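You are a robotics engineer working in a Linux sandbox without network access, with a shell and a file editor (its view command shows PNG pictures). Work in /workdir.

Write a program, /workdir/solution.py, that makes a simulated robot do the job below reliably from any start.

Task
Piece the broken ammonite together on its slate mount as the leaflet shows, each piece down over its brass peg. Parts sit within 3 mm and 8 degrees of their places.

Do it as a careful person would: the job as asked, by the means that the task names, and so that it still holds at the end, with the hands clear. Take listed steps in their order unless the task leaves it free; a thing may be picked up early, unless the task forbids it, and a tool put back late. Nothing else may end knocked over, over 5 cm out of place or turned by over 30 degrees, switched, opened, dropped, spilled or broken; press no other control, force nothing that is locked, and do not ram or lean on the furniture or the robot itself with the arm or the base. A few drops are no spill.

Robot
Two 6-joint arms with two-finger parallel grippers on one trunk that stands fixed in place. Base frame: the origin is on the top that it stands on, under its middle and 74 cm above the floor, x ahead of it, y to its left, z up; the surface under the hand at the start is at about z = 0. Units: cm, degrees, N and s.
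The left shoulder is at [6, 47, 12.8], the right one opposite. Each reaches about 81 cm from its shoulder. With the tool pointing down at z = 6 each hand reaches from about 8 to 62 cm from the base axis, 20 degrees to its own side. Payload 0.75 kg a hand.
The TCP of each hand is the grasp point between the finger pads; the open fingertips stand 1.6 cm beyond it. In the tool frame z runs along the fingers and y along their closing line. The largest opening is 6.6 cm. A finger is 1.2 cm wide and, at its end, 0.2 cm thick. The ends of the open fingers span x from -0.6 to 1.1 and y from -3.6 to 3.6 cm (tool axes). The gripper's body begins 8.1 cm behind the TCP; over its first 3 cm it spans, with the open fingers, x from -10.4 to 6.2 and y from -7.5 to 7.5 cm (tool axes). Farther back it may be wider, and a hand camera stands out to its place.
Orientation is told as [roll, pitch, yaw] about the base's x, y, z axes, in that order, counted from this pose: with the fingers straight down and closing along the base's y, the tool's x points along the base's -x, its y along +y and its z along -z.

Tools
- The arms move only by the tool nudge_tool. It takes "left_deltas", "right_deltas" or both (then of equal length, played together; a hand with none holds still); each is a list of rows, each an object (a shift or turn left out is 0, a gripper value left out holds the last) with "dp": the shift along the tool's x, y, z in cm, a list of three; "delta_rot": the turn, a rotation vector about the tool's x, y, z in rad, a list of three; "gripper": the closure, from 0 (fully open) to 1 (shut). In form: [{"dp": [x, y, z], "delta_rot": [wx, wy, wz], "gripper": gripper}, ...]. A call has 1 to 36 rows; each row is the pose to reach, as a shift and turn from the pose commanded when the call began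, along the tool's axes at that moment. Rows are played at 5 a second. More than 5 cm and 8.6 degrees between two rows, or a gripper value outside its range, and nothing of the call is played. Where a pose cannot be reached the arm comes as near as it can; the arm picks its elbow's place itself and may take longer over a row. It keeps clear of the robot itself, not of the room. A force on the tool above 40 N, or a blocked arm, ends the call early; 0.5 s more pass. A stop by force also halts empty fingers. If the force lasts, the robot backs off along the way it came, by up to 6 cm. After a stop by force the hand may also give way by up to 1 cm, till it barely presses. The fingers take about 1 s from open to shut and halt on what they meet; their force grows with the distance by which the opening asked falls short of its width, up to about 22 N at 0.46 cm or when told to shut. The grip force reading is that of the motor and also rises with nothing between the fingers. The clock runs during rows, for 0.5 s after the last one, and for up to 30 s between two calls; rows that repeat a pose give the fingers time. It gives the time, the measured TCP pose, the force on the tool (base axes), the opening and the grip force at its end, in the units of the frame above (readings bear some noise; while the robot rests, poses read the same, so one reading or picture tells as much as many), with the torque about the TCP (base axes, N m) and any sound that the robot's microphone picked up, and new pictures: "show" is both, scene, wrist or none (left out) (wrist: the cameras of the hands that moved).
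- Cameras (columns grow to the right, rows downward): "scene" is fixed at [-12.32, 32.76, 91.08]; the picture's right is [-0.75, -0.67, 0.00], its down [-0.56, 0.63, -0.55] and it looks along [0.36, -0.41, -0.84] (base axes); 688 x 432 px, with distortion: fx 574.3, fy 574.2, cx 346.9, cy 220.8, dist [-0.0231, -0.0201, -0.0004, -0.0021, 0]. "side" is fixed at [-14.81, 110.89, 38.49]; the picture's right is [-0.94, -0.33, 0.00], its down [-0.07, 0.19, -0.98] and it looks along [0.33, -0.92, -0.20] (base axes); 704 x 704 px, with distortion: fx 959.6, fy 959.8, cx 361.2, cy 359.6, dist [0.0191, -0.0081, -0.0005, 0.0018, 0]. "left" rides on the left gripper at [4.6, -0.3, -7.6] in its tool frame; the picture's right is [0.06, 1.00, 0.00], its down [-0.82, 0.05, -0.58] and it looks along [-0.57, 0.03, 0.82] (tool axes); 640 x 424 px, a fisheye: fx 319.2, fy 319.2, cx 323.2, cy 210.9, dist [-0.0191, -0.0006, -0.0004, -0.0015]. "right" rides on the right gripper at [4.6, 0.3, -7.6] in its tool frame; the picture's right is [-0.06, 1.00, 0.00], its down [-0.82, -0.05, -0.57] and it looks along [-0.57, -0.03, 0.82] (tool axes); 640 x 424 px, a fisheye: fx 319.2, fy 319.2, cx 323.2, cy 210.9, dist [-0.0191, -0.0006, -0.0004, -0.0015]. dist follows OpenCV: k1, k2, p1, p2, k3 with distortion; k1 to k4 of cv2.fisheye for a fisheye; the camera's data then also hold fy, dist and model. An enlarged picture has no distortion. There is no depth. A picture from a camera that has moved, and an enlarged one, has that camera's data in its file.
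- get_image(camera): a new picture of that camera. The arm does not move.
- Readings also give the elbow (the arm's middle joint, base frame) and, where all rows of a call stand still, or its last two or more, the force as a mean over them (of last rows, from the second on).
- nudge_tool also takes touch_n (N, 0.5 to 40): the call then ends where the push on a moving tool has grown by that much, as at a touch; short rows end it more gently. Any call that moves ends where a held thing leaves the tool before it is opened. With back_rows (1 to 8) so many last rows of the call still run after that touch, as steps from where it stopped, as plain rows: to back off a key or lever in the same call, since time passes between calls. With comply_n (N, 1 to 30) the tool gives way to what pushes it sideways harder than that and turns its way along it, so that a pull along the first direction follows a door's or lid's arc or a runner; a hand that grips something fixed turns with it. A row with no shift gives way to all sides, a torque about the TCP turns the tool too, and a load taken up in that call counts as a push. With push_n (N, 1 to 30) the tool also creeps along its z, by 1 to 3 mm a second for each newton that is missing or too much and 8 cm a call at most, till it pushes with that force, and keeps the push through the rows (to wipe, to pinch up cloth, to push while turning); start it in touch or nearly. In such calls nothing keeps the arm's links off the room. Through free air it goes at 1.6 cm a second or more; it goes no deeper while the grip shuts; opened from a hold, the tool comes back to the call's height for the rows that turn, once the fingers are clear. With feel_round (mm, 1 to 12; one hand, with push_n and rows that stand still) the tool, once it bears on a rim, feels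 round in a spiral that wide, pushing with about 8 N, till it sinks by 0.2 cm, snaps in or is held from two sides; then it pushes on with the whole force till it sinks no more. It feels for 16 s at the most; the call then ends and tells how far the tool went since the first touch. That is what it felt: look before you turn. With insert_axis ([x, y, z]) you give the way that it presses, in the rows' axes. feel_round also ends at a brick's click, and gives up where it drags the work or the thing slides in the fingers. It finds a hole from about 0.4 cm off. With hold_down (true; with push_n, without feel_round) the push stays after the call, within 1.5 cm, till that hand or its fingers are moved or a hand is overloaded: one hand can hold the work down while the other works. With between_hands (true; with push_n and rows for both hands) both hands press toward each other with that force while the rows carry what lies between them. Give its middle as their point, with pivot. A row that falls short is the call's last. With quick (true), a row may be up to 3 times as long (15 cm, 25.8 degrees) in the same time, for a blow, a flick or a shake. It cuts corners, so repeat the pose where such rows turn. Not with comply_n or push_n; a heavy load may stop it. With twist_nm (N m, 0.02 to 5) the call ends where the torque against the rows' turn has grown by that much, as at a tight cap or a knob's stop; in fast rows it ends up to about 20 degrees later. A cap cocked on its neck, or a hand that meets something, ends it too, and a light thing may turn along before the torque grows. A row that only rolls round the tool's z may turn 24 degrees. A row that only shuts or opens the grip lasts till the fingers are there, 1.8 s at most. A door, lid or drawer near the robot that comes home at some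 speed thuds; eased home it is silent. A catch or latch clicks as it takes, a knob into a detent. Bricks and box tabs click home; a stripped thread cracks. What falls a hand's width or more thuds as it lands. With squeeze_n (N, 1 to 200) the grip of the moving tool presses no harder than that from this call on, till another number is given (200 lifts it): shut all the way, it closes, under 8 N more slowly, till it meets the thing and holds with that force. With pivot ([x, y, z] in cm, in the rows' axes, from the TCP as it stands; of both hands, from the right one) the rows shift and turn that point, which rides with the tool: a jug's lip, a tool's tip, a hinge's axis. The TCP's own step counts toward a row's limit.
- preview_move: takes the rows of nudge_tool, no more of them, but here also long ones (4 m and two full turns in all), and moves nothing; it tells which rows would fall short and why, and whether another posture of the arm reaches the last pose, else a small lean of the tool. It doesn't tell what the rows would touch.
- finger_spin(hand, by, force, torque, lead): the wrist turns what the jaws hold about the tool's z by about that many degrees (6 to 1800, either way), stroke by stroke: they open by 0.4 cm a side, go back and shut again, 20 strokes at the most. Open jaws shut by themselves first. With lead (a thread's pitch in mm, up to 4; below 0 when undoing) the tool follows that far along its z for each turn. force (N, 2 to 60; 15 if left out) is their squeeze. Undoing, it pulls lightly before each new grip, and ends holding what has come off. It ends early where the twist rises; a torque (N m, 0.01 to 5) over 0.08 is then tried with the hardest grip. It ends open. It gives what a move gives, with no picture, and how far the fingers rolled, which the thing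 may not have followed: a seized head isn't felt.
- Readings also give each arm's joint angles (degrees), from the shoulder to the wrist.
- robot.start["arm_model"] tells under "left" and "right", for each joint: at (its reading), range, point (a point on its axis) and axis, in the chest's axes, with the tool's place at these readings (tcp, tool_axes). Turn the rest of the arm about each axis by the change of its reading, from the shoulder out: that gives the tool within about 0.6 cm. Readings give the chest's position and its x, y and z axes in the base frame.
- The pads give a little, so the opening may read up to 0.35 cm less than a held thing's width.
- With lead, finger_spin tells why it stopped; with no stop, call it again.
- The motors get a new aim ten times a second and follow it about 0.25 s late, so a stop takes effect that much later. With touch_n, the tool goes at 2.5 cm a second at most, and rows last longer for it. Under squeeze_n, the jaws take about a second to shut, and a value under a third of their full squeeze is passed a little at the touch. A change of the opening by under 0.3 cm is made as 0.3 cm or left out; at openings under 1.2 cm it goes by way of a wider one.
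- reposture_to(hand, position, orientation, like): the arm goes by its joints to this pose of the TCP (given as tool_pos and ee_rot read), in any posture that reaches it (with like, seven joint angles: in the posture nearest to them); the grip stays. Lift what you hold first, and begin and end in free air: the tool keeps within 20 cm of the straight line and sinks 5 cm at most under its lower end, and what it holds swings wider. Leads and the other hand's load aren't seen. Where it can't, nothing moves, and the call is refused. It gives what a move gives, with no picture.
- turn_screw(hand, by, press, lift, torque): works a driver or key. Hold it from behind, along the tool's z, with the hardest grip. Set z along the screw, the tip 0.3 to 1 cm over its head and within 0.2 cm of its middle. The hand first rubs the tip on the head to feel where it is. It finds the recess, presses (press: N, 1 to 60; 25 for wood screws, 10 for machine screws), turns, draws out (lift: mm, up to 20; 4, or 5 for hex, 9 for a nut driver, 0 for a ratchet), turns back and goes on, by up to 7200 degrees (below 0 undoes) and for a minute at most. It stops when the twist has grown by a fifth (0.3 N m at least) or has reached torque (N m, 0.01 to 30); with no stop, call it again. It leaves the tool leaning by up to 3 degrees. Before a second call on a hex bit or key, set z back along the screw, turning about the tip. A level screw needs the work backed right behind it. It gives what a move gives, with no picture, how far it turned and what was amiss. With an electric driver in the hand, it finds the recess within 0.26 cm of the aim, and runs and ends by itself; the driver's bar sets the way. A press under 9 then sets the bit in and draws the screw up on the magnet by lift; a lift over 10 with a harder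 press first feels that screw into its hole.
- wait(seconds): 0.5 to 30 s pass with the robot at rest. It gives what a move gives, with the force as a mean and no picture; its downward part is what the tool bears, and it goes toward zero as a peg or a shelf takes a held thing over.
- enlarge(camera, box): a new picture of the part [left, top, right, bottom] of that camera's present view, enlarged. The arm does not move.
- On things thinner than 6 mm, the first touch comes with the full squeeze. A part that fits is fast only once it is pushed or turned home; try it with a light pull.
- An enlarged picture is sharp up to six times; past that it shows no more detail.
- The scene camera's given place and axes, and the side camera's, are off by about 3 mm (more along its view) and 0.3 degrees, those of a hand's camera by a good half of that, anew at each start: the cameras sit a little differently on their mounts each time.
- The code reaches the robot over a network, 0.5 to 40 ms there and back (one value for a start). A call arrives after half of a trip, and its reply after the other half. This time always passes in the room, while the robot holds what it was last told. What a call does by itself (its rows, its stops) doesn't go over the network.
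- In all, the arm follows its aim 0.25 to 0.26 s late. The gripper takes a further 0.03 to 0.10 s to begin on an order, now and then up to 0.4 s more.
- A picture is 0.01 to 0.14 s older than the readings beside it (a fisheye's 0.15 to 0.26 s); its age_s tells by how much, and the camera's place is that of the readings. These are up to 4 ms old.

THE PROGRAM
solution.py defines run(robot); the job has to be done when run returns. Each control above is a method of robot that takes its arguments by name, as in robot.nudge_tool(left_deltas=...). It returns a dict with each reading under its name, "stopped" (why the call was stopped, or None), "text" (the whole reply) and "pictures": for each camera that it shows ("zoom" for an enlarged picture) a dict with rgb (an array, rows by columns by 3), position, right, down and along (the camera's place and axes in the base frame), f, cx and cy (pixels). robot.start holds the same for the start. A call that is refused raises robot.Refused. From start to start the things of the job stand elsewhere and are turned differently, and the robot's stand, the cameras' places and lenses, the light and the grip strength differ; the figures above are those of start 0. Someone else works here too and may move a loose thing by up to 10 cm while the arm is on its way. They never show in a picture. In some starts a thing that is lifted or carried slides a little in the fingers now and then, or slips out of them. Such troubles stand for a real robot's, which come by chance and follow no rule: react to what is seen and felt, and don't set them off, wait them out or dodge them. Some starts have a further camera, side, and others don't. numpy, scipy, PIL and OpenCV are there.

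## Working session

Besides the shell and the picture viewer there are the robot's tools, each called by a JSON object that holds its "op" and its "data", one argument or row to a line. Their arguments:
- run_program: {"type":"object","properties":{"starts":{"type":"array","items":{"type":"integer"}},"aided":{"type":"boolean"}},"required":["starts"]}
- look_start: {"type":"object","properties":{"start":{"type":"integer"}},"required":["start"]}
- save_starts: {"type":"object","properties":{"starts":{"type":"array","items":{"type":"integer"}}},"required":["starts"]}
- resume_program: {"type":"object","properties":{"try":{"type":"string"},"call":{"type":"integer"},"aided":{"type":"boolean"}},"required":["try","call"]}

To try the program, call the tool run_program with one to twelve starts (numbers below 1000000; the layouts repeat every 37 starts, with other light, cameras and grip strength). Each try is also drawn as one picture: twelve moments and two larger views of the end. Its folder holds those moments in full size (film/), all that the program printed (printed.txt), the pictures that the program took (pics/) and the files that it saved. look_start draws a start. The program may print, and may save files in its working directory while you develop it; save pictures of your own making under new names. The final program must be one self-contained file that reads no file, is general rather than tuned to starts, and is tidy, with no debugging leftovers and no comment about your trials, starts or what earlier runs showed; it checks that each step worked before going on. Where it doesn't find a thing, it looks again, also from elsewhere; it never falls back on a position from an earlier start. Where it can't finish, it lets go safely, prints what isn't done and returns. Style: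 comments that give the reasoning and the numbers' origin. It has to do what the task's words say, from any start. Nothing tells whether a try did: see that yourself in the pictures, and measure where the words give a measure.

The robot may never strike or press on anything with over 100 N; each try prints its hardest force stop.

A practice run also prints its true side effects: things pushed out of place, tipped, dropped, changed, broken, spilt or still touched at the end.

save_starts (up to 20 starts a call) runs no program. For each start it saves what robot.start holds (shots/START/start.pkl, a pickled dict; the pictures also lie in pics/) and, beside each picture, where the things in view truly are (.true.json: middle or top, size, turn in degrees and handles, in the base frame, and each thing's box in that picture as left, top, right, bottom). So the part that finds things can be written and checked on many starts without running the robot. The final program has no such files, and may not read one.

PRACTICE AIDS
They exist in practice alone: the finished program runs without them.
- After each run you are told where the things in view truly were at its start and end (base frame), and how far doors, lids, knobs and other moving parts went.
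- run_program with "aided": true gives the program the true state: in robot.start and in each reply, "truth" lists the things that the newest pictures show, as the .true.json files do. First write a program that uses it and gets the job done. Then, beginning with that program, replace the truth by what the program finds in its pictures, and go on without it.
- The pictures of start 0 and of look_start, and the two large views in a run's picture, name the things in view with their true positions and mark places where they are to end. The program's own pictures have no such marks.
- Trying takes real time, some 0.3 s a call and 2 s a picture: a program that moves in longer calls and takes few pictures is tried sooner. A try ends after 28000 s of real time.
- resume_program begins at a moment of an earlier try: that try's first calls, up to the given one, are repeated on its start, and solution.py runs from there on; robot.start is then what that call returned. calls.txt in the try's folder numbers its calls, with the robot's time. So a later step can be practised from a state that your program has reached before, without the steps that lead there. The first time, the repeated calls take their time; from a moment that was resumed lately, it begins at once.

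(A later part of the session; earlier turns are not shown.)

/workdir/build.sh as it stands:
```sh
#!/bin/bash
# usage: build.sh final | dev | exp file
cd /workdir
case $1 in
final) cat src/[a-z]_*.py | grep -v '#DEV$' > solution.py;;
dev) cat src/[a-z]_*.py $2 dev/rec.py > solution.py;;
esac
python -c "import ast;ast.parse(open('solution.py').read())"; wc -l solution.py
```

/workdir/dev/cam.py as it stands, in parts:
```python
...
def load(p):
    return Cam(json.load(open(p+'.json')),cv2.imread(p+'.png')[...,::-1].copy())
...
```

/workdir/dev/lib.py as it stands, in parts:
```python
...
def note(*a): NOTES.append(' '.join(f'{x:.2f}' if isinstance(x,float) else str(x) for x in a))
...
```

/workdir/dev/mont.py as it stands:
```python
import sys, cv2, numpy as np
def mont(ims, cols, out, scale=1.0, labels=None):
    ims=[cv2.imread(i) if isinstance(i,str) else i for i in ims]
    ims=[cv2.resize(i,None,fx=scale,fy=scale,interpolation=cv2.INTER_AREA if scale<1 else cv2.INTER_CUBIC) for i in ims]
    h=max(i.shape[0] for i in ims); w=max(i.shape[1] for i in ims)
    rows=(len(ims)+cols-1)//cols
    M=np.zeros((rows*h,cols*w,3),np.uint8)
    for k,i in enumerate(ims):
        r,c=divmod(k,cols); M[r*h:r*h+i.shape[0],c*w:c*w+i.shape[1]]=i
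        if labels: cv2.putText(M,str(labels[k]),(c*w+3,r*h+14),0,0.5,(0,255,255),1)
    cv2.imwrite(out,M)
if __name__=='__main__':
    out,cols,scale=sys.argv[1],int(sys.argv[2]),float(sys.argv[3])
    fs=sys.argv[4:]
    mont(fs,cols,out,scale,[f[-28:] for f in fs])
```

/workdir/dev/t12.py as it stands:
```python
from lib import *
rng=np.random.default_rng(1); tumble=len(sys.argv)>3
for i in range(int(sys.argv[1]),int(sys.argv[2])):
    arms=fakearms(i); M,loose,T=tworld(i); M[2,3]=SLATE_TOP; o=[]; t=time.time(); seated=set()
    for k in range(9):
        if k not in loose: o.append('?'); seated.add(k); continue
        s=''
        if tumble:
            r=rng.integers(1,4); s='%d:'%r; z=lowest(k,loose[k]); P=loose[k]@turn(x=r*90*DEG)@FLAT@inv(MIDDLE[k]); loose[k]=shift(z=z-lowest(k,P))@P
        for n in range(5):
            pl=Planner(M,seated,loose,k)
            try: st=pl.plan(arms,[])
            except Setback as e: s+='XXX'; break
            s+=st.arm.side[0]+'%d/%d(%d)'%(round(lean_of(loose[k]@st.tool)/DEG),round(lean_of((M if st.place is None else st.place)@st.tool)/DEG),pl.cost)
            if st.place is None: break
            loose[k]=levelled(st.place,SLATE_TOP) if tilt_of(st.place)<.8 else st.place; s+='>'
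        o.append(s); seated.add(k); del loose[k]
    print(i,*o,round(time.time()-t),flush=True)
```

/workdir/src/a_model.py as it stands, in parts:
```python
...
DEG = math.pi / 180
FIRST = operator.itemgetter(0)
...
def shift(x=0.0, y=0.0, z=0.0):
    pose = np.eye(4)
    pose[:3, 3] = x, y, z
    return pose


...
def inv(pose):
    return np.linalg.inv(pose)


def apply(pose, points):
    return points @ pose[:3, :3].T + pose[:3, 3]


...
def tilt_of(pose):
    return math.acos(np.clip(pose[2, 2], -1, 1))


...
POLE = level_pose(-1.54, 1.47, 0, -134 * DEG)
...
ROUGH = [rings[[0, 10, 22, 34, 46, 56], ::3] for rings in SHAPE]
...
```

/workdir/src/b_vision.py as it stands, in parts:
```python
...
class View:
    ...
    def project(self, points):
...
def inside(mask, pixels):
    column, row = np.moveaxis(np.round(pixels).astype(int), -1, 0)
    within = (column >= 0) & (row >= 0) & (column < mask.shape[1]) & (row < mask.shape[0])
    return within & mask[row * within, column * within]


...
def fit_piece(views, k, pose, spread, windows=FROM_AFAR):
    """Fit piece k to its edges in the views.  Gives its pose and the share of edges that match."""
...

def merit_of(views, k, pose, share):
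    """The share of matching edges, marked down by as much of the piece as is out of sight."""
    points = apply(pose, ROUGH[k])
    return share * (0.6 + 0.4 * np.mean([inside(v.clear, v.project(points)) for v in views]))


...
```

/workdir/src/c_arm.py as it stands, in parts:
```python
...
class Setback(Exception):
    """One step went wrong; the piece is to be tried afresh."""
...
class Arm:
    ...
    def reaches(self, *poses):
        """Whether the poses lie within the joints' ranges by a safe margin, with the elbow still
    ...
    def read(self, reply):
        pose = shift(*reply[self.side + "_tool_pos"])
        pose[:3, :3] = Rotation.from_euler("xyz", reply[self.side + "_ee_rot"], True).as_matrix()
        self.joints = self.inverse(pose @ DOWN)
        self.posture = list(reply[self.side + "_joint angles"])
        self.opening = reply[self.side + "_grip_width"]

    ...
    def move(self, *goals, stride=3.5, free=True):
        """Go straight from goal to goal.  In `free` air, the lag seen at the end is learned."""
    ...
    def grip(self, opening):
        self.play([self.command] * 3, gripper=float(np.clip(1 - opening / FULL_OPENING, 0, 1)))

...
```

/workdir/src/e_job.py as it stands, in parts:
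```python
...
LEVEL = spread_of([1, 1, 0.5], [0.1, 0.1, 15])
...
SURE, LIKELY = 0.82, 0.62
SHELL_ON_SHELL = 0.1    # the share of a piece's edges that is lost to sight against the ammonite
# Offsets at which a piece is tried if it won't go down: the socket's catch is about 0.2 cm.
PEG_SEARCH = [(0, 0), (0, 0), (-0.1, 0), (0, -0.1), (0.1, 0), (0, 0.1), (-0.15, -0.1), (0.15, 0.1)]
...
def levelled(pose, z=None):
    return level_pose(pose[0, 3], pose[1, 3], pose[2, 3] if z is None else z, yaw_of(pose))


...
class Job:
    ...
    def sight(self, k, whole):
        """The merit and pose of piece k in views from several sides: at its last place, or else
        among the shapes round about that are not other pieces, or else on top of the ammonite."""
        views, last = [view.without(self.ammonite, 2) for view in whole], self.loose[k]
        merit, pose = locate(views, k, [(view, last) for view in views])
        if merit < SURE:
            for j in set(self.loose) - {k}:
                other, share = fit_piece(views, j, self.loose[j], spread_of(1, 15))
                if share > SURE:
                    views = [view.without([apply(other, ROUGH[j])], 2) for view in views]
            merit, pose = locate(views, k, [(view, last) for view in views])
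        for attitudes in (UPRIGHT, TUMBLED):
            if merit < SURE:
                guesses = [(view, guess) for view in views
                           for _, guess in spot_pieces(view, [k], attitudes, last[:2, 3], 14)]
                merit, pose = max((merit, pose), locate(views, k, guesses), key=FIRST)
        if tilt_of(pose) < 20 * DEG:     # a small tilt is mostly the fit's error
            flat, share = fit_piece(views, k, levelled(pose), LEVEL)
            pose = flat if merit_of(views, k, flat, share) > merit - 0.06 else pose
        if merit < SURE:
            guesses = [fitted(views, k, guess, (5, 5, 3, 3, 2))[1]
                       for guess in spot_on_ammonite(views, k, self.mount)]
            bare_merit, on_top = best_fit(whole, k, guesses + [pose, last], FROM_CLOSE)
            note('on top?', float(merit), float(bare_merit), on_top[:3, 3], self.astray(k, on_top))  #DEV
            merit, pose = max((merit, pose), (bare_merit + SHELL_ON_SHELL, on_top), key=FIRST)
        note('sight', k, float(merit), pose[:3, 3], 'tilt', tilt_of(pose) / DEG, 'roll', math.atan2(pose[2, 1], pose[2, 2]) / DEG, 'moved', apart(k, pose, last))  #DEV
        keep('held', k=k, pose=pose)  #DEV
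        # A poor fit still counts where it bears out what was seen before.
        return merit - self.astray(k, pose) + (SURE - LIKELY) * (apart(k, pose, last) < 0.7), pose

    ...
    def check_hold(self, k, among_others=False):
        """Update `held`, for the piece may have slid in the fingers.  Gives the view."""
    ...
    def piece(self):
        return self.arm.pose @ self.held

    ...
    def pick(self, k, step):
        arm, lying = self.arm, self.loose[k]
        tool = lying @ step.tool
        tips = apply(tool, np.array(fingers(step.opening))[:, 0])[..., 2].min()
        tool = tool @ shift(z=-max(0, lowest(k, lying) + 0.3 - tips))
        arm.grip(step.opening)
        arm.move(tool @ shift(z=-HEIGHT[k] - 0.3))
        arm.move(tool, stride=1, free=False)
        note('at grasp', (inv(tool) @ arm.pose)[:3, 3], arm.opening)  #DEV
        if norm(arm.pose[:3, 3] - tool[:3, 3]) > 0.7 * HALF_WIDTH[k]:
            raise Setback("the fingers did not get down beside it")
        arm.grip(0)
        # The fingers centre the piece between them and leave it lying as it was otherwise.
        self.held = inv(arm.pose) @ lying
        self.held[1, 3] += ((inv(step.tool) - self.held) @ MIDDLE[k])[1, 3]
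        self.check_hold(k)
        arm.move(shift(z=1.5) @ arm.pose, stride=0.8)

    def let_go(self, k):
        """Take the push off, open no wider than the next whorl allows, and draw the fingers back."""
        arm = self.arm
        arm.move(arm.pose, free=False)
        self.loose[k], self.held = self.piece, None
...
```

```bash
cd /workdir; python - <<'E'
p='src/e_job.py'; s=open(p).read()
def rep(a,b):
    global s
    assert s.count(a)==1,(a,s.count(a))
    s=s.replace(a,b)
lev='''        if tilt_of(pose) < 20 * DEG:     # a small tilt is mostly the fit's error
            flat, share = fit_piece(views, k, levelled(pose), LEVEL)
            pose = flat if merit_of(views, k, flat, share) > merit - 0.06 else pose
'''
rep(lev,'')
rep('''            merit, pose = max((merit, pose), (bare_merit + SHELL_ON_SHELL, on_top), key=FIRST)
''','''            if bare_merit > max(merit, LIKELY):     # against more shell, one edge in seven is lost
                against_shell = in_sight(whole, k, on_top) - in_sight(views, k, on_top)
                merit, pose = bare_merit + against_shell / 7, on_top
'''+lev)
rep('''SHELL_ON_SHELL = 0.1    # the share of a piece's edges that is lost to sight against the ammonite
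''','')
rep('''        self.check_hold(k)
        arm.move(shift(z=1.5) @ arm.pose, stride=0.8)
''','''        try:
            self.check_hold(k)
        except Setback:     # whatever it is, it is not to be lifted
            self.let_go(k)
            raise
        arm.move(shift(z=1.5) @ arm.pose, stride=0.8)
''')
open(p,'w').write(s)
p='src/b_vision.py'; s=open(p).read()
rep('''def merit_of(views, k, pose, share):
    """The share of matching edges, marked down by as much of the piece as is out of sight."""
    points = apply(pose, ROUGH[k])
    return share * (0.6 + 0.4 * np.mean([inside(v.clear, v.project(points)) for v in views]))
''','''def in_sight(views, k, pose):
    return np.mean([inside(view.clear, view.project(apply(pose, ROUGH[k]))) for view in views])


def merit_of(views, k, pose, share):
    """The share of matching edges, marked down by as much of the piece as is out of sight."""
    return share * (0.6 + 0.4 * in_sight(views, k, pose))
''')
open(p,'w').write(s)
E
cat > dev/exp4.py <<'E'

# drop injection: pieces from a random subset are let go once, at a random point of a random carry
_carry=Job.carry_over; _rng=[]; _todo={}
def _carry2(self,k,pose):
    if not _rng:
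        _rng.append(np.random.default_rng(int(self.robot.start['pictures']['left']['rgb'].sum())%100000))
        for j in _rng[0].choice(9,3,replace=False): _todo[int(j)]=1
    rng=_rng[0]
    if _todo.pop(k,0):
        if rng.random()<.5:
            f=rng.uniform(.3,1.05); p=self.piece.copy(); p[:2,3]+=f*(pose-p)[:2,3]
        else:
            p=pose.copy(); p[:2,3]+=rng.uniform(0,1)*(self.mount@POLE-p)[:2,3]
            if not self.arm.reaches(shift(z=5)@p@inv(self.held)): p=pose.copy()
        _carry(self,k,shift(z=-3)@p); self.arm.grip(self.arm.opening+1.5); self.arm.grip(0)
        note('INJECTED DROP',k,p[:3,3]); raise Setback('injected drop')
    _carry(self,k,pose)
Job.carry_over=_carry2
E
grep -n "PLAN\|sight\|INJECT\|SETBACK\|grasp" runs/011_start117/notes.txt | head -30 | cut -c1-170; cd dev; python show.py 011_start117 0.9 75 77 79
```

```text
9:[47] PLAN 0 left lean 4.29 opening 4.12 seat
10:[51] sight 0 0.97 [35.14 18.13  0.74] tilt 0.94 roll 0.94 moved 0.44
11:[54] at grasp [ 0.06  0.01 -0.07] 4.11
14:[61] INJECTED DROP 0 [31.37 10.33  2.22]
15:[61] SETBACK piece 1 injected drop
16:[69] sight 0 0.95 [33.13 13.46  1.94] tilt 175.46 roll 177.18 moved 6.74
17:[69] PLAN 0 left lean 32.41 opening 2.92 [25.41 -9.92  3.42] tilt 90.00
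18:[74] sight 0 0.97 [33.12 13.5   1.97] tilt 177.71 roll 179.16 moved 0.10
19:[77] at grasp [ 0.46  0.49 -0.94] 2.94
20:[77] SETBACK piece 1 the fingers did not get down beside it
21:[85] sight 0 0.97 [33.14 13.21  1.98] tilt 169.92 roll 170.18 moved 0.39
22:[85] PLAN 0 left lean 36.12 opening 2.92 [25.41 -9.92  3.42] tilt 90.00
23:[90] sight 0 0.84 [33.14 13.25  1.93] tilt 170.66 roll 170.90 moved 0.09
24:[93] at grasp [ 0.43  0.5  -1.43] 2.82
25:[93] SETBACK piece 1 the fingers did not get down beside it
32:[115] sight 0 0.73 [32.99 13.21  2.04] tilt 168.83 roll 170.65 moved 0.42
33:[115] PLAN 0 left lean 48.01 opening 2.92 [35.72 -9.18  3.42] tilt 90.00
34:[120] sight 0 0.95 [33.2  13.24  1.92] tilt 172.43 roll 172.73 moved 0.44
35:[123] at grasp [-1.45 -0.35 -0.56] 2.94
36:[123] SETBACK piece 1 the fingers did not get down beside it
37:[131] sight 0 0.97 [33.11 13.23  1.94] tilt 170.30 roll 170.46 moved 0.13
38:[131] PLAN 0 left lean 14.61 opening 2.92 [ 28.2  -10.26   3.65] tilt 180.00
39:[135] sight 0 0.90 [33.14 13.25  1.86] tilt 170.51 roll 171.50 moved 0.18
40:[138] at grasp [ 0.01  0.   -1.44] 2.82
41:[138] SETBACK piece 1 the fingers did not get down beside it
42:[146] sight 0 0.96 [33.16 13.23  1.94] tilt 170.43 roll 170.92 moved 0.14
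43:[146] PLAN 0 left lean 33.59 opening 2.92 [25.41 -9.92  3.42] tilt 90.00
44:[151] sight 0 0.88 [33.12 13.27  1.96] tilt 171.67 roll 172.07 moved 0.06
45:[154] at grasp [ 0.63  0.41 -1.15] 2.88
46:[154] SETBACK piece 1 the fingers did not get down beside it
```

View /workdir/dev/v/a.png

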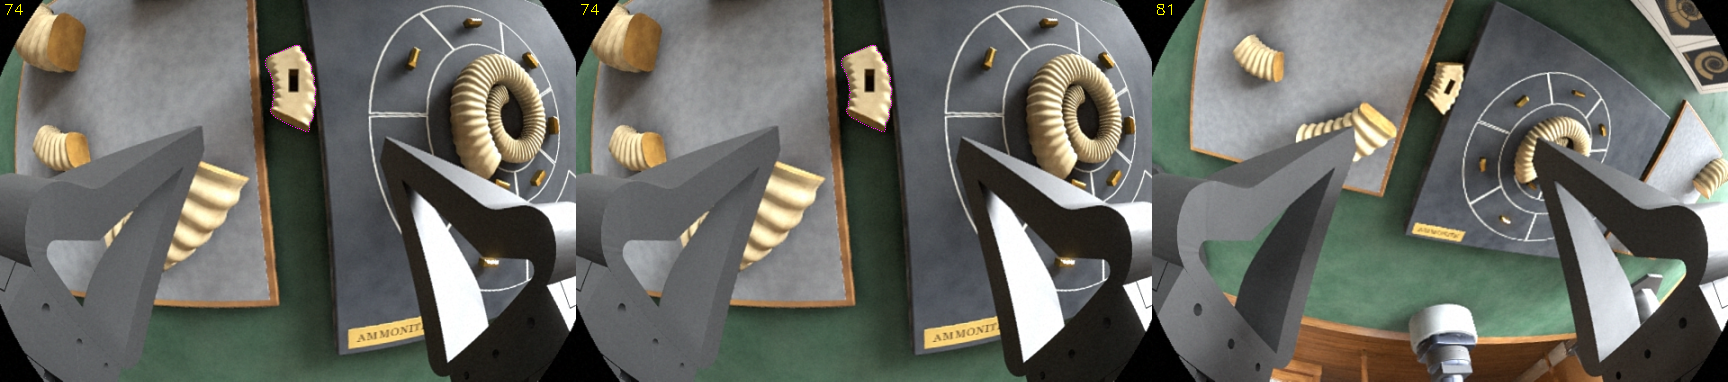

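```bash
cd /workdir; cd dev; python t12.py 0 3; cd ..; ./build.sh dev dev/exp4.py
```

```text
0 l0/0(0) l6/6(0) r0/0(0) l0/0(4)>r0/0(0) r0/0(0) r12/12(1) l0/0(0) l0/0(0) r0/0(0) 4
1 l0/0(0) l6/6(0) r0/0(0) l0/0(4)>r0/0(0) r0/0(0) r12/12(1) l0/0(0) l0/0(0) r0/0(0) 3
2 l0/0(0) l6/6(0) r0/0(0) l0/0(4)>r0/0(0) r0/0(0) r0/0(5)>l18/18(1) l0/0(0) l0/0(0) r0/0(0) 6
1532 solution.py
```

{"op": "run_program", "data": {
  "starts": [131,132,133,134,135,136],
  "aided": true
}}

```text
start 131: the program ran to its end; ended at 300 s after 132 calls; force stops 0; side effects: none; picture: runs/013_start131/film.png
truly, at the start (base frame, cm): slate mount middle [33.1, -5.6, 1.8], turned -88.0 degrees; ammonite piece middle [44.8, -37.0, 2.8], turned 27.0 degrees; ammonite piece middle [45.6, 27.6, 2.7], turned 110.0 degrees; ammonite piece middle [26.1, 17.4, 2.5], turned -110.0 degrees; ammonite piece middle [22.2, -27.6, 2.4], turned -99.0 degrees; ammonite piece middle [44.6, -26.5, 2.2], turned -115.0 degrees; ammonite piece middle [44.9, 16.9, 2.1], turned 43.0 degrees; ammonite piece middle [25.8, -39.7, 2.0], turned -30.0 degrees; ammonite piece middle [36.7, 14.4, 1.9], turned -106.0 degrees; ammonite piece middle [34.9, 21.6, 1.8], turned 69.0 degrees; fossil board middle [33.5, 21.5, 0.4], turned -90.0 degrees; ammonite leaflet middle [62.1, -9.1, 13.3], turned -90.0 degrees; fossil board middle [33.5, -33.5, 0.4], turned -90.0 degrees
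truly, at the end (base frame, cm): slate mount middle [33.1, -5.6, 1.8], turned -88.0 degrees; ammonite piece middle [44.8, -37.0, 2.8], turned 27.0 degrees; ammonite piece middle [45.6, 27.6, 2.7], turned 110.0 degrees; ammonite piece middle [26.1, 17.4, 2.5], turned -110.0 degrees; ammonite piece middle [22.2, -27.6, 2.4], turned -99.0 degrees; ammonite piece middle [44.6, -26.5, 2.2], turned -115.0 degrees; ammonite piece middle [44.9, 16.9, 2.1], turned 43.0 degrees; ammonite piece middle [25.8, -39.7, 2.0], turned -30.0 degrees; ammonite piece middle [36.7, 14.4, 1.9], turned -106.0 degrees; ammonite piece middle [22.6, 3.0, 2.6], turned 74.0 degrees; duster middle [29.7, -59.6, 2.3], its own corners [[35.3, -58.7, 0.1], [30.1, -68.4, 0.8], [25.6, -68.2, 0.1], [31.3, -48.8, 0.9]], 19% lying open; fossil board middle [33.5, -33.5, 0.4], turned -90.0 degrees; fossil board middle [33.5, 21.5, 0.4], turned -90.0 degrees
piece 1: injected drop
piece 1: the left arm stopped: stopped in row 6 (left hand): the held thing left the tool; the commanded pose is now the measured one
piece 1: the left arm stopped: out of reach
piece 1: the left arm stopped: out of reach
piece 1: the left arm stopped: out of reach
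piece 1: the left arm stopped: out of reach
piece 1: the left arm stopped: out of reach
Not done: pieces [1, 2, 3, 4, 5, 6, 7, 8, 9] (1 is the smallest) are not seated.
calls 133 pics 46 cpu 36

start 132: the program ran to its end; ended at 955 s after 482 calls; force stops 0; side effects: none; picture: runs/013_start132/film.png
truly, at the start (base frame, cm): slate mount middle [32.2, -5.2, 1.8], turned -90.0 degrees; ammonite piece middle [58.3, -35.0, 2.0], turned -158.0 degrees; ammonite piece middle [39.3, 26.0, 2.7], turned 10.0 degrees; ammonite piece middle [26.1, 17.4, 2.5], turned -110.0 degrees; ammonite piece middle [25.9, -25.9, 2.4], turned -80.0 degrees; ammonite piece middle [33.1, -29.9, 2.2], turned 58.0 degrees; ammonite piece middle [45.0, 17.2, 2.1], turned -138.0 degrees; ammonite piece middle [26.0, -40.2, 2.0], turned -35.0 degrees; ammonite piece middle [30.9, 28.5, 1.9], turned -95.0 degrees; ammonite piece middle [35.7, 15.1, 1.8], turned 121.0 degrees; fossil board middle [33.5, 21.5, 0.4], turned -90.0 degrees; ammonite leaflet middle [62.0, -0.6, 13.3], turned -88.0 degrees; fossil board middle [34.2, -34.8, 0.4], turned -95.0 degrees
truly, at the end (base frame, cm): slate mount middle [32.2, -5.2, 1.8], turned -90.0 degrees; ammonite piece middle [26.4, -9.6, 3.6], turned 128.0 degrees; ammonite piece middle [25.4, -1.9, 3.5], turned 76.0 degrees; ammonite piece middle [30.3, 3.2, 3.3], turned 24.0 degrees; ammonite piece middle [36.6, 2.5, 3.2], turned -28.0 degrees; ammonite piece middle [39.6, -2.3, 3.0], turned -79.0 degrees; ammonite piece middle [37.9, -7.1, 2.9], turned -132.0 degrees; ammonite piece middle [33.4, -8.6, 2.8], turned 177.0 degrees; ammonite piece middle [30.0, -6.3, 2.7], turned 123.0 degrees; ammonite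 piece middle [29.8, -2.5, 2.6], turned 72.0 degrees; duster middle [29.7, -59.6, 2.3], its own corners [[35.3, -58.7, 0.1], [30.1, -68.4, 0.8], [25.6, -68.2, 0.1], [31.3, -48.8, 0.9]], 19% lying open; fossil board middle [34.2, -34.7, 0.4], turned -95.0 degrees; fossil board middle [33.5, 21.5, 0.4], turned -90.0 degrees
piece 1: injected drop
piece 2: injected drop
piece 2: the right arm stopped: stopped in row 10 (right hand): the held thing left the tool; the commanded pose is now the measured one
piece 5: the right arm stopped: out of reach
All nine pieces sit on their pegs.
calls 483 pics 150 cpu 91

start 133: the program ran to its end; ended at 1040 s after 492 calls; force stops 0; side effects: none; picture: runs/013_start133/film.png
truly, at the start (base frame, cm): slate mount middle [31.4, -0.8, 1.8], turned -90.0 degrees; ammonite piece middle [35.4, -34.4, 2.8], turned -85.0 degrees; ammonite piece middle [44.3, 30.6, 2.7], turned -123.0 degrees; ammonite piece middle [26.8, 23.1, 2.5], turned -112.0 degrees; ammonite piece middle [23.5, -20.0, 2.4], turned -145.0 degrees; ammonite piece middle [44.2, -21.8, 2.2], turned 23.0 degrees; ammonite piece middle [41.6, 20.3, 2.1], turned -62.0 degrees; ammonite piece middle [26.2, -34.7, 2.0], turned -26.0 degrees; ammonite piece middle [27.7, 33.4, 1.9], turned 158.0 degrees; ammonite piece middle [35.1, 22.0, 1.8], turned -77.0 degrees; fossil board middle [34.3, 27.0, 0.4], turned -92.0 degrees; fossil board middle [33.5, -28.1, 0.4], turned -86.0 degrees; ammonite leaflet middle [62.1, 1.4, 13.3], turned -87.0 degrees
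truly, at the end (base frame, cm): slate mount middle [31.5, -0.8, 1.8], turned -90.0 degrees; ammonite piece middle [25.7, -5.2, 3.6], turned 129.0 degrees; ammonite piece middle [24.6, 2.6, 3.5], turned 76.0 degrees; ammonite piece middle [29.5, 7.7, 3.3], turned 24.0 degrees; ammonite piece middle [35.8, 6.9, 3.2], turned -28.0 degrees; ammonite piece middle [38.9, 2.1, 3.0], turned -80.0 degrees; ammonite piece middle [37.1, -2.8, 2.9], turned -131.0 degrees; ammonite piece middle [32.7, -4.1, 2.8], turned 177.0 degrees; ammonite piece middle [29.3, -1.8, 2.7], turned 123.0 degrees; ammonite piece middle [29.0, 2.0, 2.6], turned 72.0 degrees; duster middle [29.7, -54.6, 2.3], its own corners [[35.3, -53.7, 0.1], [30.0, -63.4, 0.8], [25.6, -63.2, 0.1], [31.3, -43.8, 0.9]], 19% lying open; fossil board middle [34.3, 27.0, 0.4], turned -92.0 degrees; fossil board middle [33.5, -28.1, 0.4], turned -86.0 degrees
piece 5: injected drop
piece 6: it has not been seen
piece 6: injected drop
piece 9: injected drop
All nine pieces sit on their pegs.
calls 493 pics 174 cpu 175

start 134: the program ran to its end; ended at 1318 s after 584 calls; force stops 0; side effects: none; picture: runs/013_start134/film.png
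truly, at the start (base frame, cm): slate mount middle [34.3, 9.6, 1.8], turned -90.0 degrees; ammonite piece middle [32.6, -13.2, 2.8], turned 173.0 degrees; ammonite piece middle [43.3, 40.4, 2.7], turned 178.0 degrees; ammonite piece middle [26.5, 33.2, 2.5], turned -113.0 degrees; ammonite piece middle [18.8, -11.2, 2.0], turned -44.0 degrees; ammonite piece middle [43.1, -11.9, 2.2], turned 51.0 degrees; ammonite piece middle [41.2, 28.6, 2.1], turned -79.0 degrees; ammonite piece middle [25.7, -24.7, 2.0], turned -30.0 degrees; ammonite piece middle [30.9, 43.0, 1.9], turned 52.0 degrees; ammonite piece middle [33.3, 28.1, 1.8], turned 109.0 degrees; fossil board middle [34.0, 37.0, 0.4], turned -93.0 degrees; fossil board middle [33.5, -18.5, 0.4], turned -90.0 degrees; ammonite leaflet middle [61.4, 8.3, 13.3], turned -88.0 degrees
truly, at the end (base frame, cm): slate mount middle [34.4, 9.5, 1.8], turned -90.0 degrees; ammonite piece middle [28.6, 5.1, 3.6], turned 128.0 degrees; ammonite piece middle [27.6, 13.0, 3.5], turned 75.0 degrees; ammonite piece middle [32.5, 17.9, 3.3], turned 24.0 degrees; ammonite piece middle [38.9, 17.1, 3.2], turned -29.0 degrees; ammonite piece middle [41.8, 12.3, 3.0], turned -80.0 degrees; ammonite piece middle [40.0, 7.6, 2.9], turned -132.0 degrees; ammonite piece middle [35.5, 6.1, 2.8], turned 175.0 degrees; ammonite piece middle [32.1, 8.5, 2.7], turned 125.0 degrees; ammonite piece middle [31.9, 12.2, 2.6], turned 70.0 degrees; duster middle [29.7, -44.6, 2.3], its own corners [[35.3, -43.7, 0.1], [30.0, -53.4, 0.8], [25.6, -53.2, 0.1], [31.3, -33.8, 0.9]], 19% lying open; fossil board middle [34.0, 36.9, 0.4], turned -92.0 degrees; fossil board middle [33.5, -18.5, 0.4], turned -90.0 degrees
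piece 2: injected drop
piece 2: its pose is not the same from one look to the next
piece 4: injected drop
piece 4: what the fingers hold does not look like it
piece 5: the right arm stopped: stopped in row 5 (right hand): the held thing left the tool; the commanded pose is now the measured one
piece 6: the fingers did not get down beside it
piece 9: the right arm stopped: stopped in row 6 (right hand): the held thing left the tool; the commanded pose is now the measured one
All nine pieces sit on their pegs.
calls 585 pics 198 cpu 221

start 135: the program ran to its end; ended at 864 s after 423 calls; force stops 0; side effects: none; picture: runs/013_start135/film.png
truly, at the start (base frame, cm): slate mount middle [31.5, -6.7, 1.8], turned -87.0 degrees; ammonite piece middle [37.4, -37.6, 2.8], turned 157.0 degrees; ammonite piece middle [45.1, 25.6, 2.7], turned -88.0 degrees; ammonite piece middle [26.2, 18.1, 2.5], turned -113.0 degrees; ammonite piece middle [13.6, -21.7, 1.6], turned 85.0 degrees; ammonite piece middle [32.3, -25.8, 2.2], turned 147.0 degrees; ammonite piece middle [42.3, 16.2, 2.1], turned 77.0 degrees; ammonite piece middle [25.8, -39.7, 2.0], turned -30.0 degrees; ammonite piece middle [26.9, 26.2, 1.9], turned 10.0 degrees; ammonite piece middle [36.1, 19.7, 1.8], turned 159.0 degrees; fossil board middle [33.8, 21.9, 0.4], turned -93.0 degrees; ammonite leaflet middle [61.2, -1.8, 13.3], turned -94.0 degrees; fossil board middle [33.5, -33.5, 0.4], turned -90.0 degrees
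truly, at the end (base frame, cm): slate mount middle [31.5, -6.7, 1.8], turned -87.0 degrees; ammonite piece middle [26.0, -11.5, 3.6], turned 131.0 degrees; ammonite piece middle [24.6, -3.8, 3.5], turned 79.0 degrees; ammonite piece middle [29.2, 1.6, 3.3], turned 27.0 degrees; ammonite piece middle [35.5, 1.2, 3.2], turned -25.0 degrees; ammonite piece middle [38.7, -3.5, 3.0], turned -76.0 degrees; ammonite piece middle [37.2, -8.4, 2.9], turned -127.0 degrees; ammonite piece middle [32.9, -10.0, 2.8], turned 179.0 degrees; ammonite piece middle [29.4, -7.9, 2.7], turned 128.0 degrees; ammonite piece middle [28.9, -4.1, 2.6], turned 77.0 degrees; duster middle [29.7, -59.6, 2.3], its own corners [[35.3, -58.7, 0.1], [30.1, -68.4, 0.8], [25.6, -68.2, 0.1], [31.3, -48.8, 0.9]], 19% lying open; fossil board middle [33.5, -33.5, 0.4], turned -90.0 degrees; fossil board middle [33.8, 21.9, 0.4], turned -93.0 degrees
piece 4: injected drop
piece 5: injected drop
piece 6: injected drop
All nine pieces sit on their pegs.
calls 424 pics 138 cpu 118

start 136: the program ran to its end; ended at 859 s after 439 calls; force stops 0; side effects: none; picture: runs/013_start136/film.png
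truly, at the start (base frame, cm): slate mount middle [32.5, -11.0, 1.8], turned -90.0 degrees; ammonite piece middle [30.5, -36.1, 2.8], turned -173.0 degrees; ammonite piece middle [39.4, 20.9, 2.7], turned 10.0 degrees; ammonite piece middle [26.1, 12.4, 2.5], turned -110.0 degrees; ammonite piece middle [22.0, -28.6, 2.4], turned 175.0 degrees; ammonite piece middle [41.1, -32.3, 2.2], turned -79.0 degrees; ammonite piece middle [42.3, 11.3, 2.1], turned 80.0 degrees; ammonite piece middle [25.7, -44.7, 2.0], turned -30.0 degrees; ammonite piece middle [26.7, 22.7, 1.9], turned 160.0 degrees; ammonite piece middle [34.6, 6.4, 1.8], turned 61.0 degrees; fossil board middle [33.5, 16.5, 0.4], turned -90.0 degrees; ammonite leaflet middle [59.4, -2.2, 13.3], turned -94.0 degrees; fossil board middle [33.5, -38.5, 0.4], turned -90.0 degrees
truly, at the end (base frame, cm): slate mount middle [32.5, -11.0, 1.8], turned -90.0 degrees; ammonite piece middle [26.8, -15.4, 3.6], turned 128.0 degrees; ammonite piece middle [25.6, -7.6, 3.5], turned 76.0 degrees; ammonite piece middle [30.5, -2.6, 3.3], turned 24.0 degrees; ammonite piece middle [37.0, -3.3, 3.2], turned -28.0 degrees; ammonite piece middle [39.9, -8.1, 3.0], turned -80.0 degrees; ammonite piece middle [38.1, -12.9, 2.9], turned -131.0 degrees; ammonite piece middle [33.7, -14.4, 2.8], turned 176.0 degrees; ammonite piece middle [30.3, -12.0, 2.7], turned 124.0 degrees; ammonite piece middle [30.1, -8.3, 2.6], turned 72.0 degrees; fossil board middle [33.5, -38.5, 0.4], turned -90.0 degrees; duster middle [29.7, -64.6, 2.3], its own corners [[35.3, -63.7, 0.1], [30.0, -73.4, 0.8], [25.6, -73.2, 0.1], [31.3, -53.8, 0.9]], 19% lying open; fossil board middle [33.5, 16.5, 0.4], turned -90.0 degrees
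piece 1: injected drop
piece 3: the right arm stopped: stopped in row 7 (right hand): the held thing left the tool; the commanded pose is now the measured one
piece 7: injected drop
All nine pieces sit on their pegs.
calls 440 pics 146 cpu 75
```

```bash
cd /workdir; grep -v "survey" runs/013_start131/notes.txt | cut -c1-170; cd dev; python - <<'E'
from lib import *
for d in ('013_start131','013_start132'):
  log=pickle.load(open(f'../runs/{d}/log.pkl','rb'))
  for i,e in enumerate(log):
    t=e[2].get('text','')
    if 'out of reach' in t:
        s='left' if 'left_deltas' in e[1] else 'right'
        print(d,i,len(e[1][s+'_deltas']),e[2]['time_s']-log[i-1][2]['time_s'],log[i-1][2][s+'_joint angles'],e[2][s+'_joint angles'],e[2][s+'_tool_pos'],[l for l in t.split('\n') if 'reach' in l])
E
```

```text
[16] calibrated right 7 1.62 [32.58 -4.55] -86.11 [ 0.   -0.06 -0.04  1.13 -0.39 -0.92 -0.16 -0.12  0.21 -0.   -0.    0.02  0.29  0.3  -0.   -1.08  0.17 -1.12  0.01  0.04
[32] calibrated left 7 2.34 [32.58 -4.55] -86.11 [ 0.84 -0.21  0.4   0.13 -0.02 -0.95  0.09 -0.04 -0.31 -1.    0.15 -0.03 -0.33 -0.01  0.11  0.45 -0.23  1.02 -0.69 -0.01 
[51] PLAN 0 left lean 4.11 opening 4.12 seat
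[55] sight 0 0.99 [33.53 22.84  0.76] tilt 0.03 roll 0.02 moved 0.47
[58] at grasp [ 0.08 -0.12  0.01] 4.10
[60] in hand 2.05 [-0.15 -0.06 -0.01  0.04  0.16 -1.19] 0.21 0.97
[62] in hand 2.05 [-0.   -0.    0.01  0.02  0.07  0.06] 0.96 0.96
[65] INJECTED DROP 0 [31.77 12.12  2.06]
[65] SETBACK piece 1 injected drop
[73] sight 0 0.98 [26.65 10.09  2.17] tilt 113.97 roll -116.21 moved 8.90
[73] PLAN 0 left lean 26.95 opening 4.12 [25.42  3.98  2.33] tilt 39.00
[77] sight 0 0.97 [26.68 10.15  2.27] tilt 113.46 roll -115.87 moved 0.17
[80] at grasp [-0.05  0.09 -0.23] 4.08
[82] in hand 1.88 [ 0.02  0.   -0.06 -0.07 -0.17 -0.1 ] 0.94 0.94
[85] in hand 1.88 [ 0.01  0.02  0.   -0.08  0.25  0.02] 0.95 0.95
[87] laid [ 0.12 -0.    0.    0.32  0.14 -0.44] -0.00
[92] PLAN 0 left lean 0.00 opening 4.12 seat
[96] sight 0 0.96 [25.26  3.86  1.73] tilt 0.03 roll 0.02 moved 0.27
[99] at grasp [ 0.1  -0.12  0.06] 4.08
[101] in hand 2.05 [ 0.   -0.08 -0.14  0.12  0.16  3.32] 0.33 0.99
[103] in hand 2.02 [-0.01  0.01 -0.01  0.13  0.12 -0.47] 0.93 0.93
[104] STOPPED stopped in row 6 (left hand): the held thing left the tool; the commanded pose is now the measured one
[104] SETBACK piece 1 the left arm stopped: stopped in row 6 (left hand): the held thing left the tool; the commanded pose is now the measured one
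[118] sight 0 0.92 [22.23  3.89  3.61] tilt 177.97 roll 178.24 moved 6.05
[118] PLAN 0 left lean 34.94 opening 4.12 [ 26.71 -13.2    3.42] tilt 90.00
[119] SETBACK piece 1 the left arm stopped: out of reach
[122] SETBACK piece 1 the left arm stopped: out of reach
[125] SETBACK piece 1 the left arm stopped: out of reach
[128] SETBACK piece 1 the left arm stopped: out of reach
[131] SETBACK piece 1 the left arm stopped: out of reachTraceback (most recent call last):
  File "<stdin>", line 8, in <module>
KeyError: 'time_s'
```

```bash
cd /workdir/dev; cat > t28.py <<'E'
from lib import *
for d in sorted(os.path.basename(p) for a in sys.argv[1:] for p in glob.glob(f'../runs/{a}*')):
  log=pickle.load(open(f'../runs/{d}/log.pkl','rb')); prev=log[0][2]
  for i,e in enumerate(log):
    t=e[2].get('text','')
    if 'out of reach' in t:
        s='left' if 'left_deltas' in e[1] else 'right'
        print(d,i,len(e[1][s+'_deltas']),round(e[2]['time_s']-prev['time_s'],1),prev[s+'_joint angles'],e[2][s+'_joint angles'],e[2][s+'_tool_pos'],[l[60:] for l in t.split('\n') if 'reach' in l])
    if 'left_joint angles' in e[2]: prev=e[2]
E
python t28.py 013
```

```text
013_start131 119 36 15.9 [71.1, 15.6, 0.0, 77.5, -0.1, 76.4, 110.1] [75.9, 60.2, 0.0, 23.9, -19.1, 125.2, -45.6] [23.1, 0.82, 9.06] ['w 35 (row 35: joint 5 at its end (1 is at the shoulder); short by 0.4 cm and 3.0 degrees)']
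013_start131 122 9 1.1 [76.0, 60.1, 0.0, 22.6, -19.5, 125.8, -45.7] [76.0, 53.7, 0.0, 27.6, -19.5, 126.1, -45.8] [22.83, 1.68, 13.46] ['w 3 (row 3: joint 5 at its end (1 is at the shoulder); short by 2.7 cm and 0.0 degrees)']
013_start131 125 5 0.9 [76.0, 53.6, 0.0, 27.6, -19.5, 126.1, -45.8] [76.0, 46.9, 0.0, 32.0, -19.5, 125.9, -45.9] [22.57, 2.84, 17.52] ['w 2 (row 2: joint 5 at its end (1 is at the shoulder); short by 1.2 cm and 0.0 degrees)']
013_start131 128 4 0.9 [76.0, 46.8, 0.0, 32.2, -19.5, 125.9, -45.9] [76.0, 46.8, 0.0, 32.6, -19.4, 125.6, -45.9] [22.57, 2.86, 17.36] ['w 2 (row 2: joint 5 at its end (1 is at the shoulder); short by 2.0 cm and 0.0 degrees)']
013_start131 131 3 0.7 [76.0, 46.8, 0.0, 32.7, -19.4, 125.7, -45.9] [76.0, 46.8, 0.0, 33.3, -19.4, 125.7, -45.9] [22.52, 3.02, 17.07] ['w 1 (row 1: joint 5 at its end (1 is at the shoulder); short by 1.9 cm and 0.0 degrees)']
013_start132 320 15 2.6 [33.1, 3.5, 0.0, 123.7, 0.2, 52.4, 162.9] [46.3, 12.2, 0.0, 100.5, 1.4, 66.8, 175.1] [33.35, -17.79, 9.28] ['ow 10 (row 10: joint 6 at its end (1 is at the shoulder); short by 1.0 cm and 1.0 degrees)']
```

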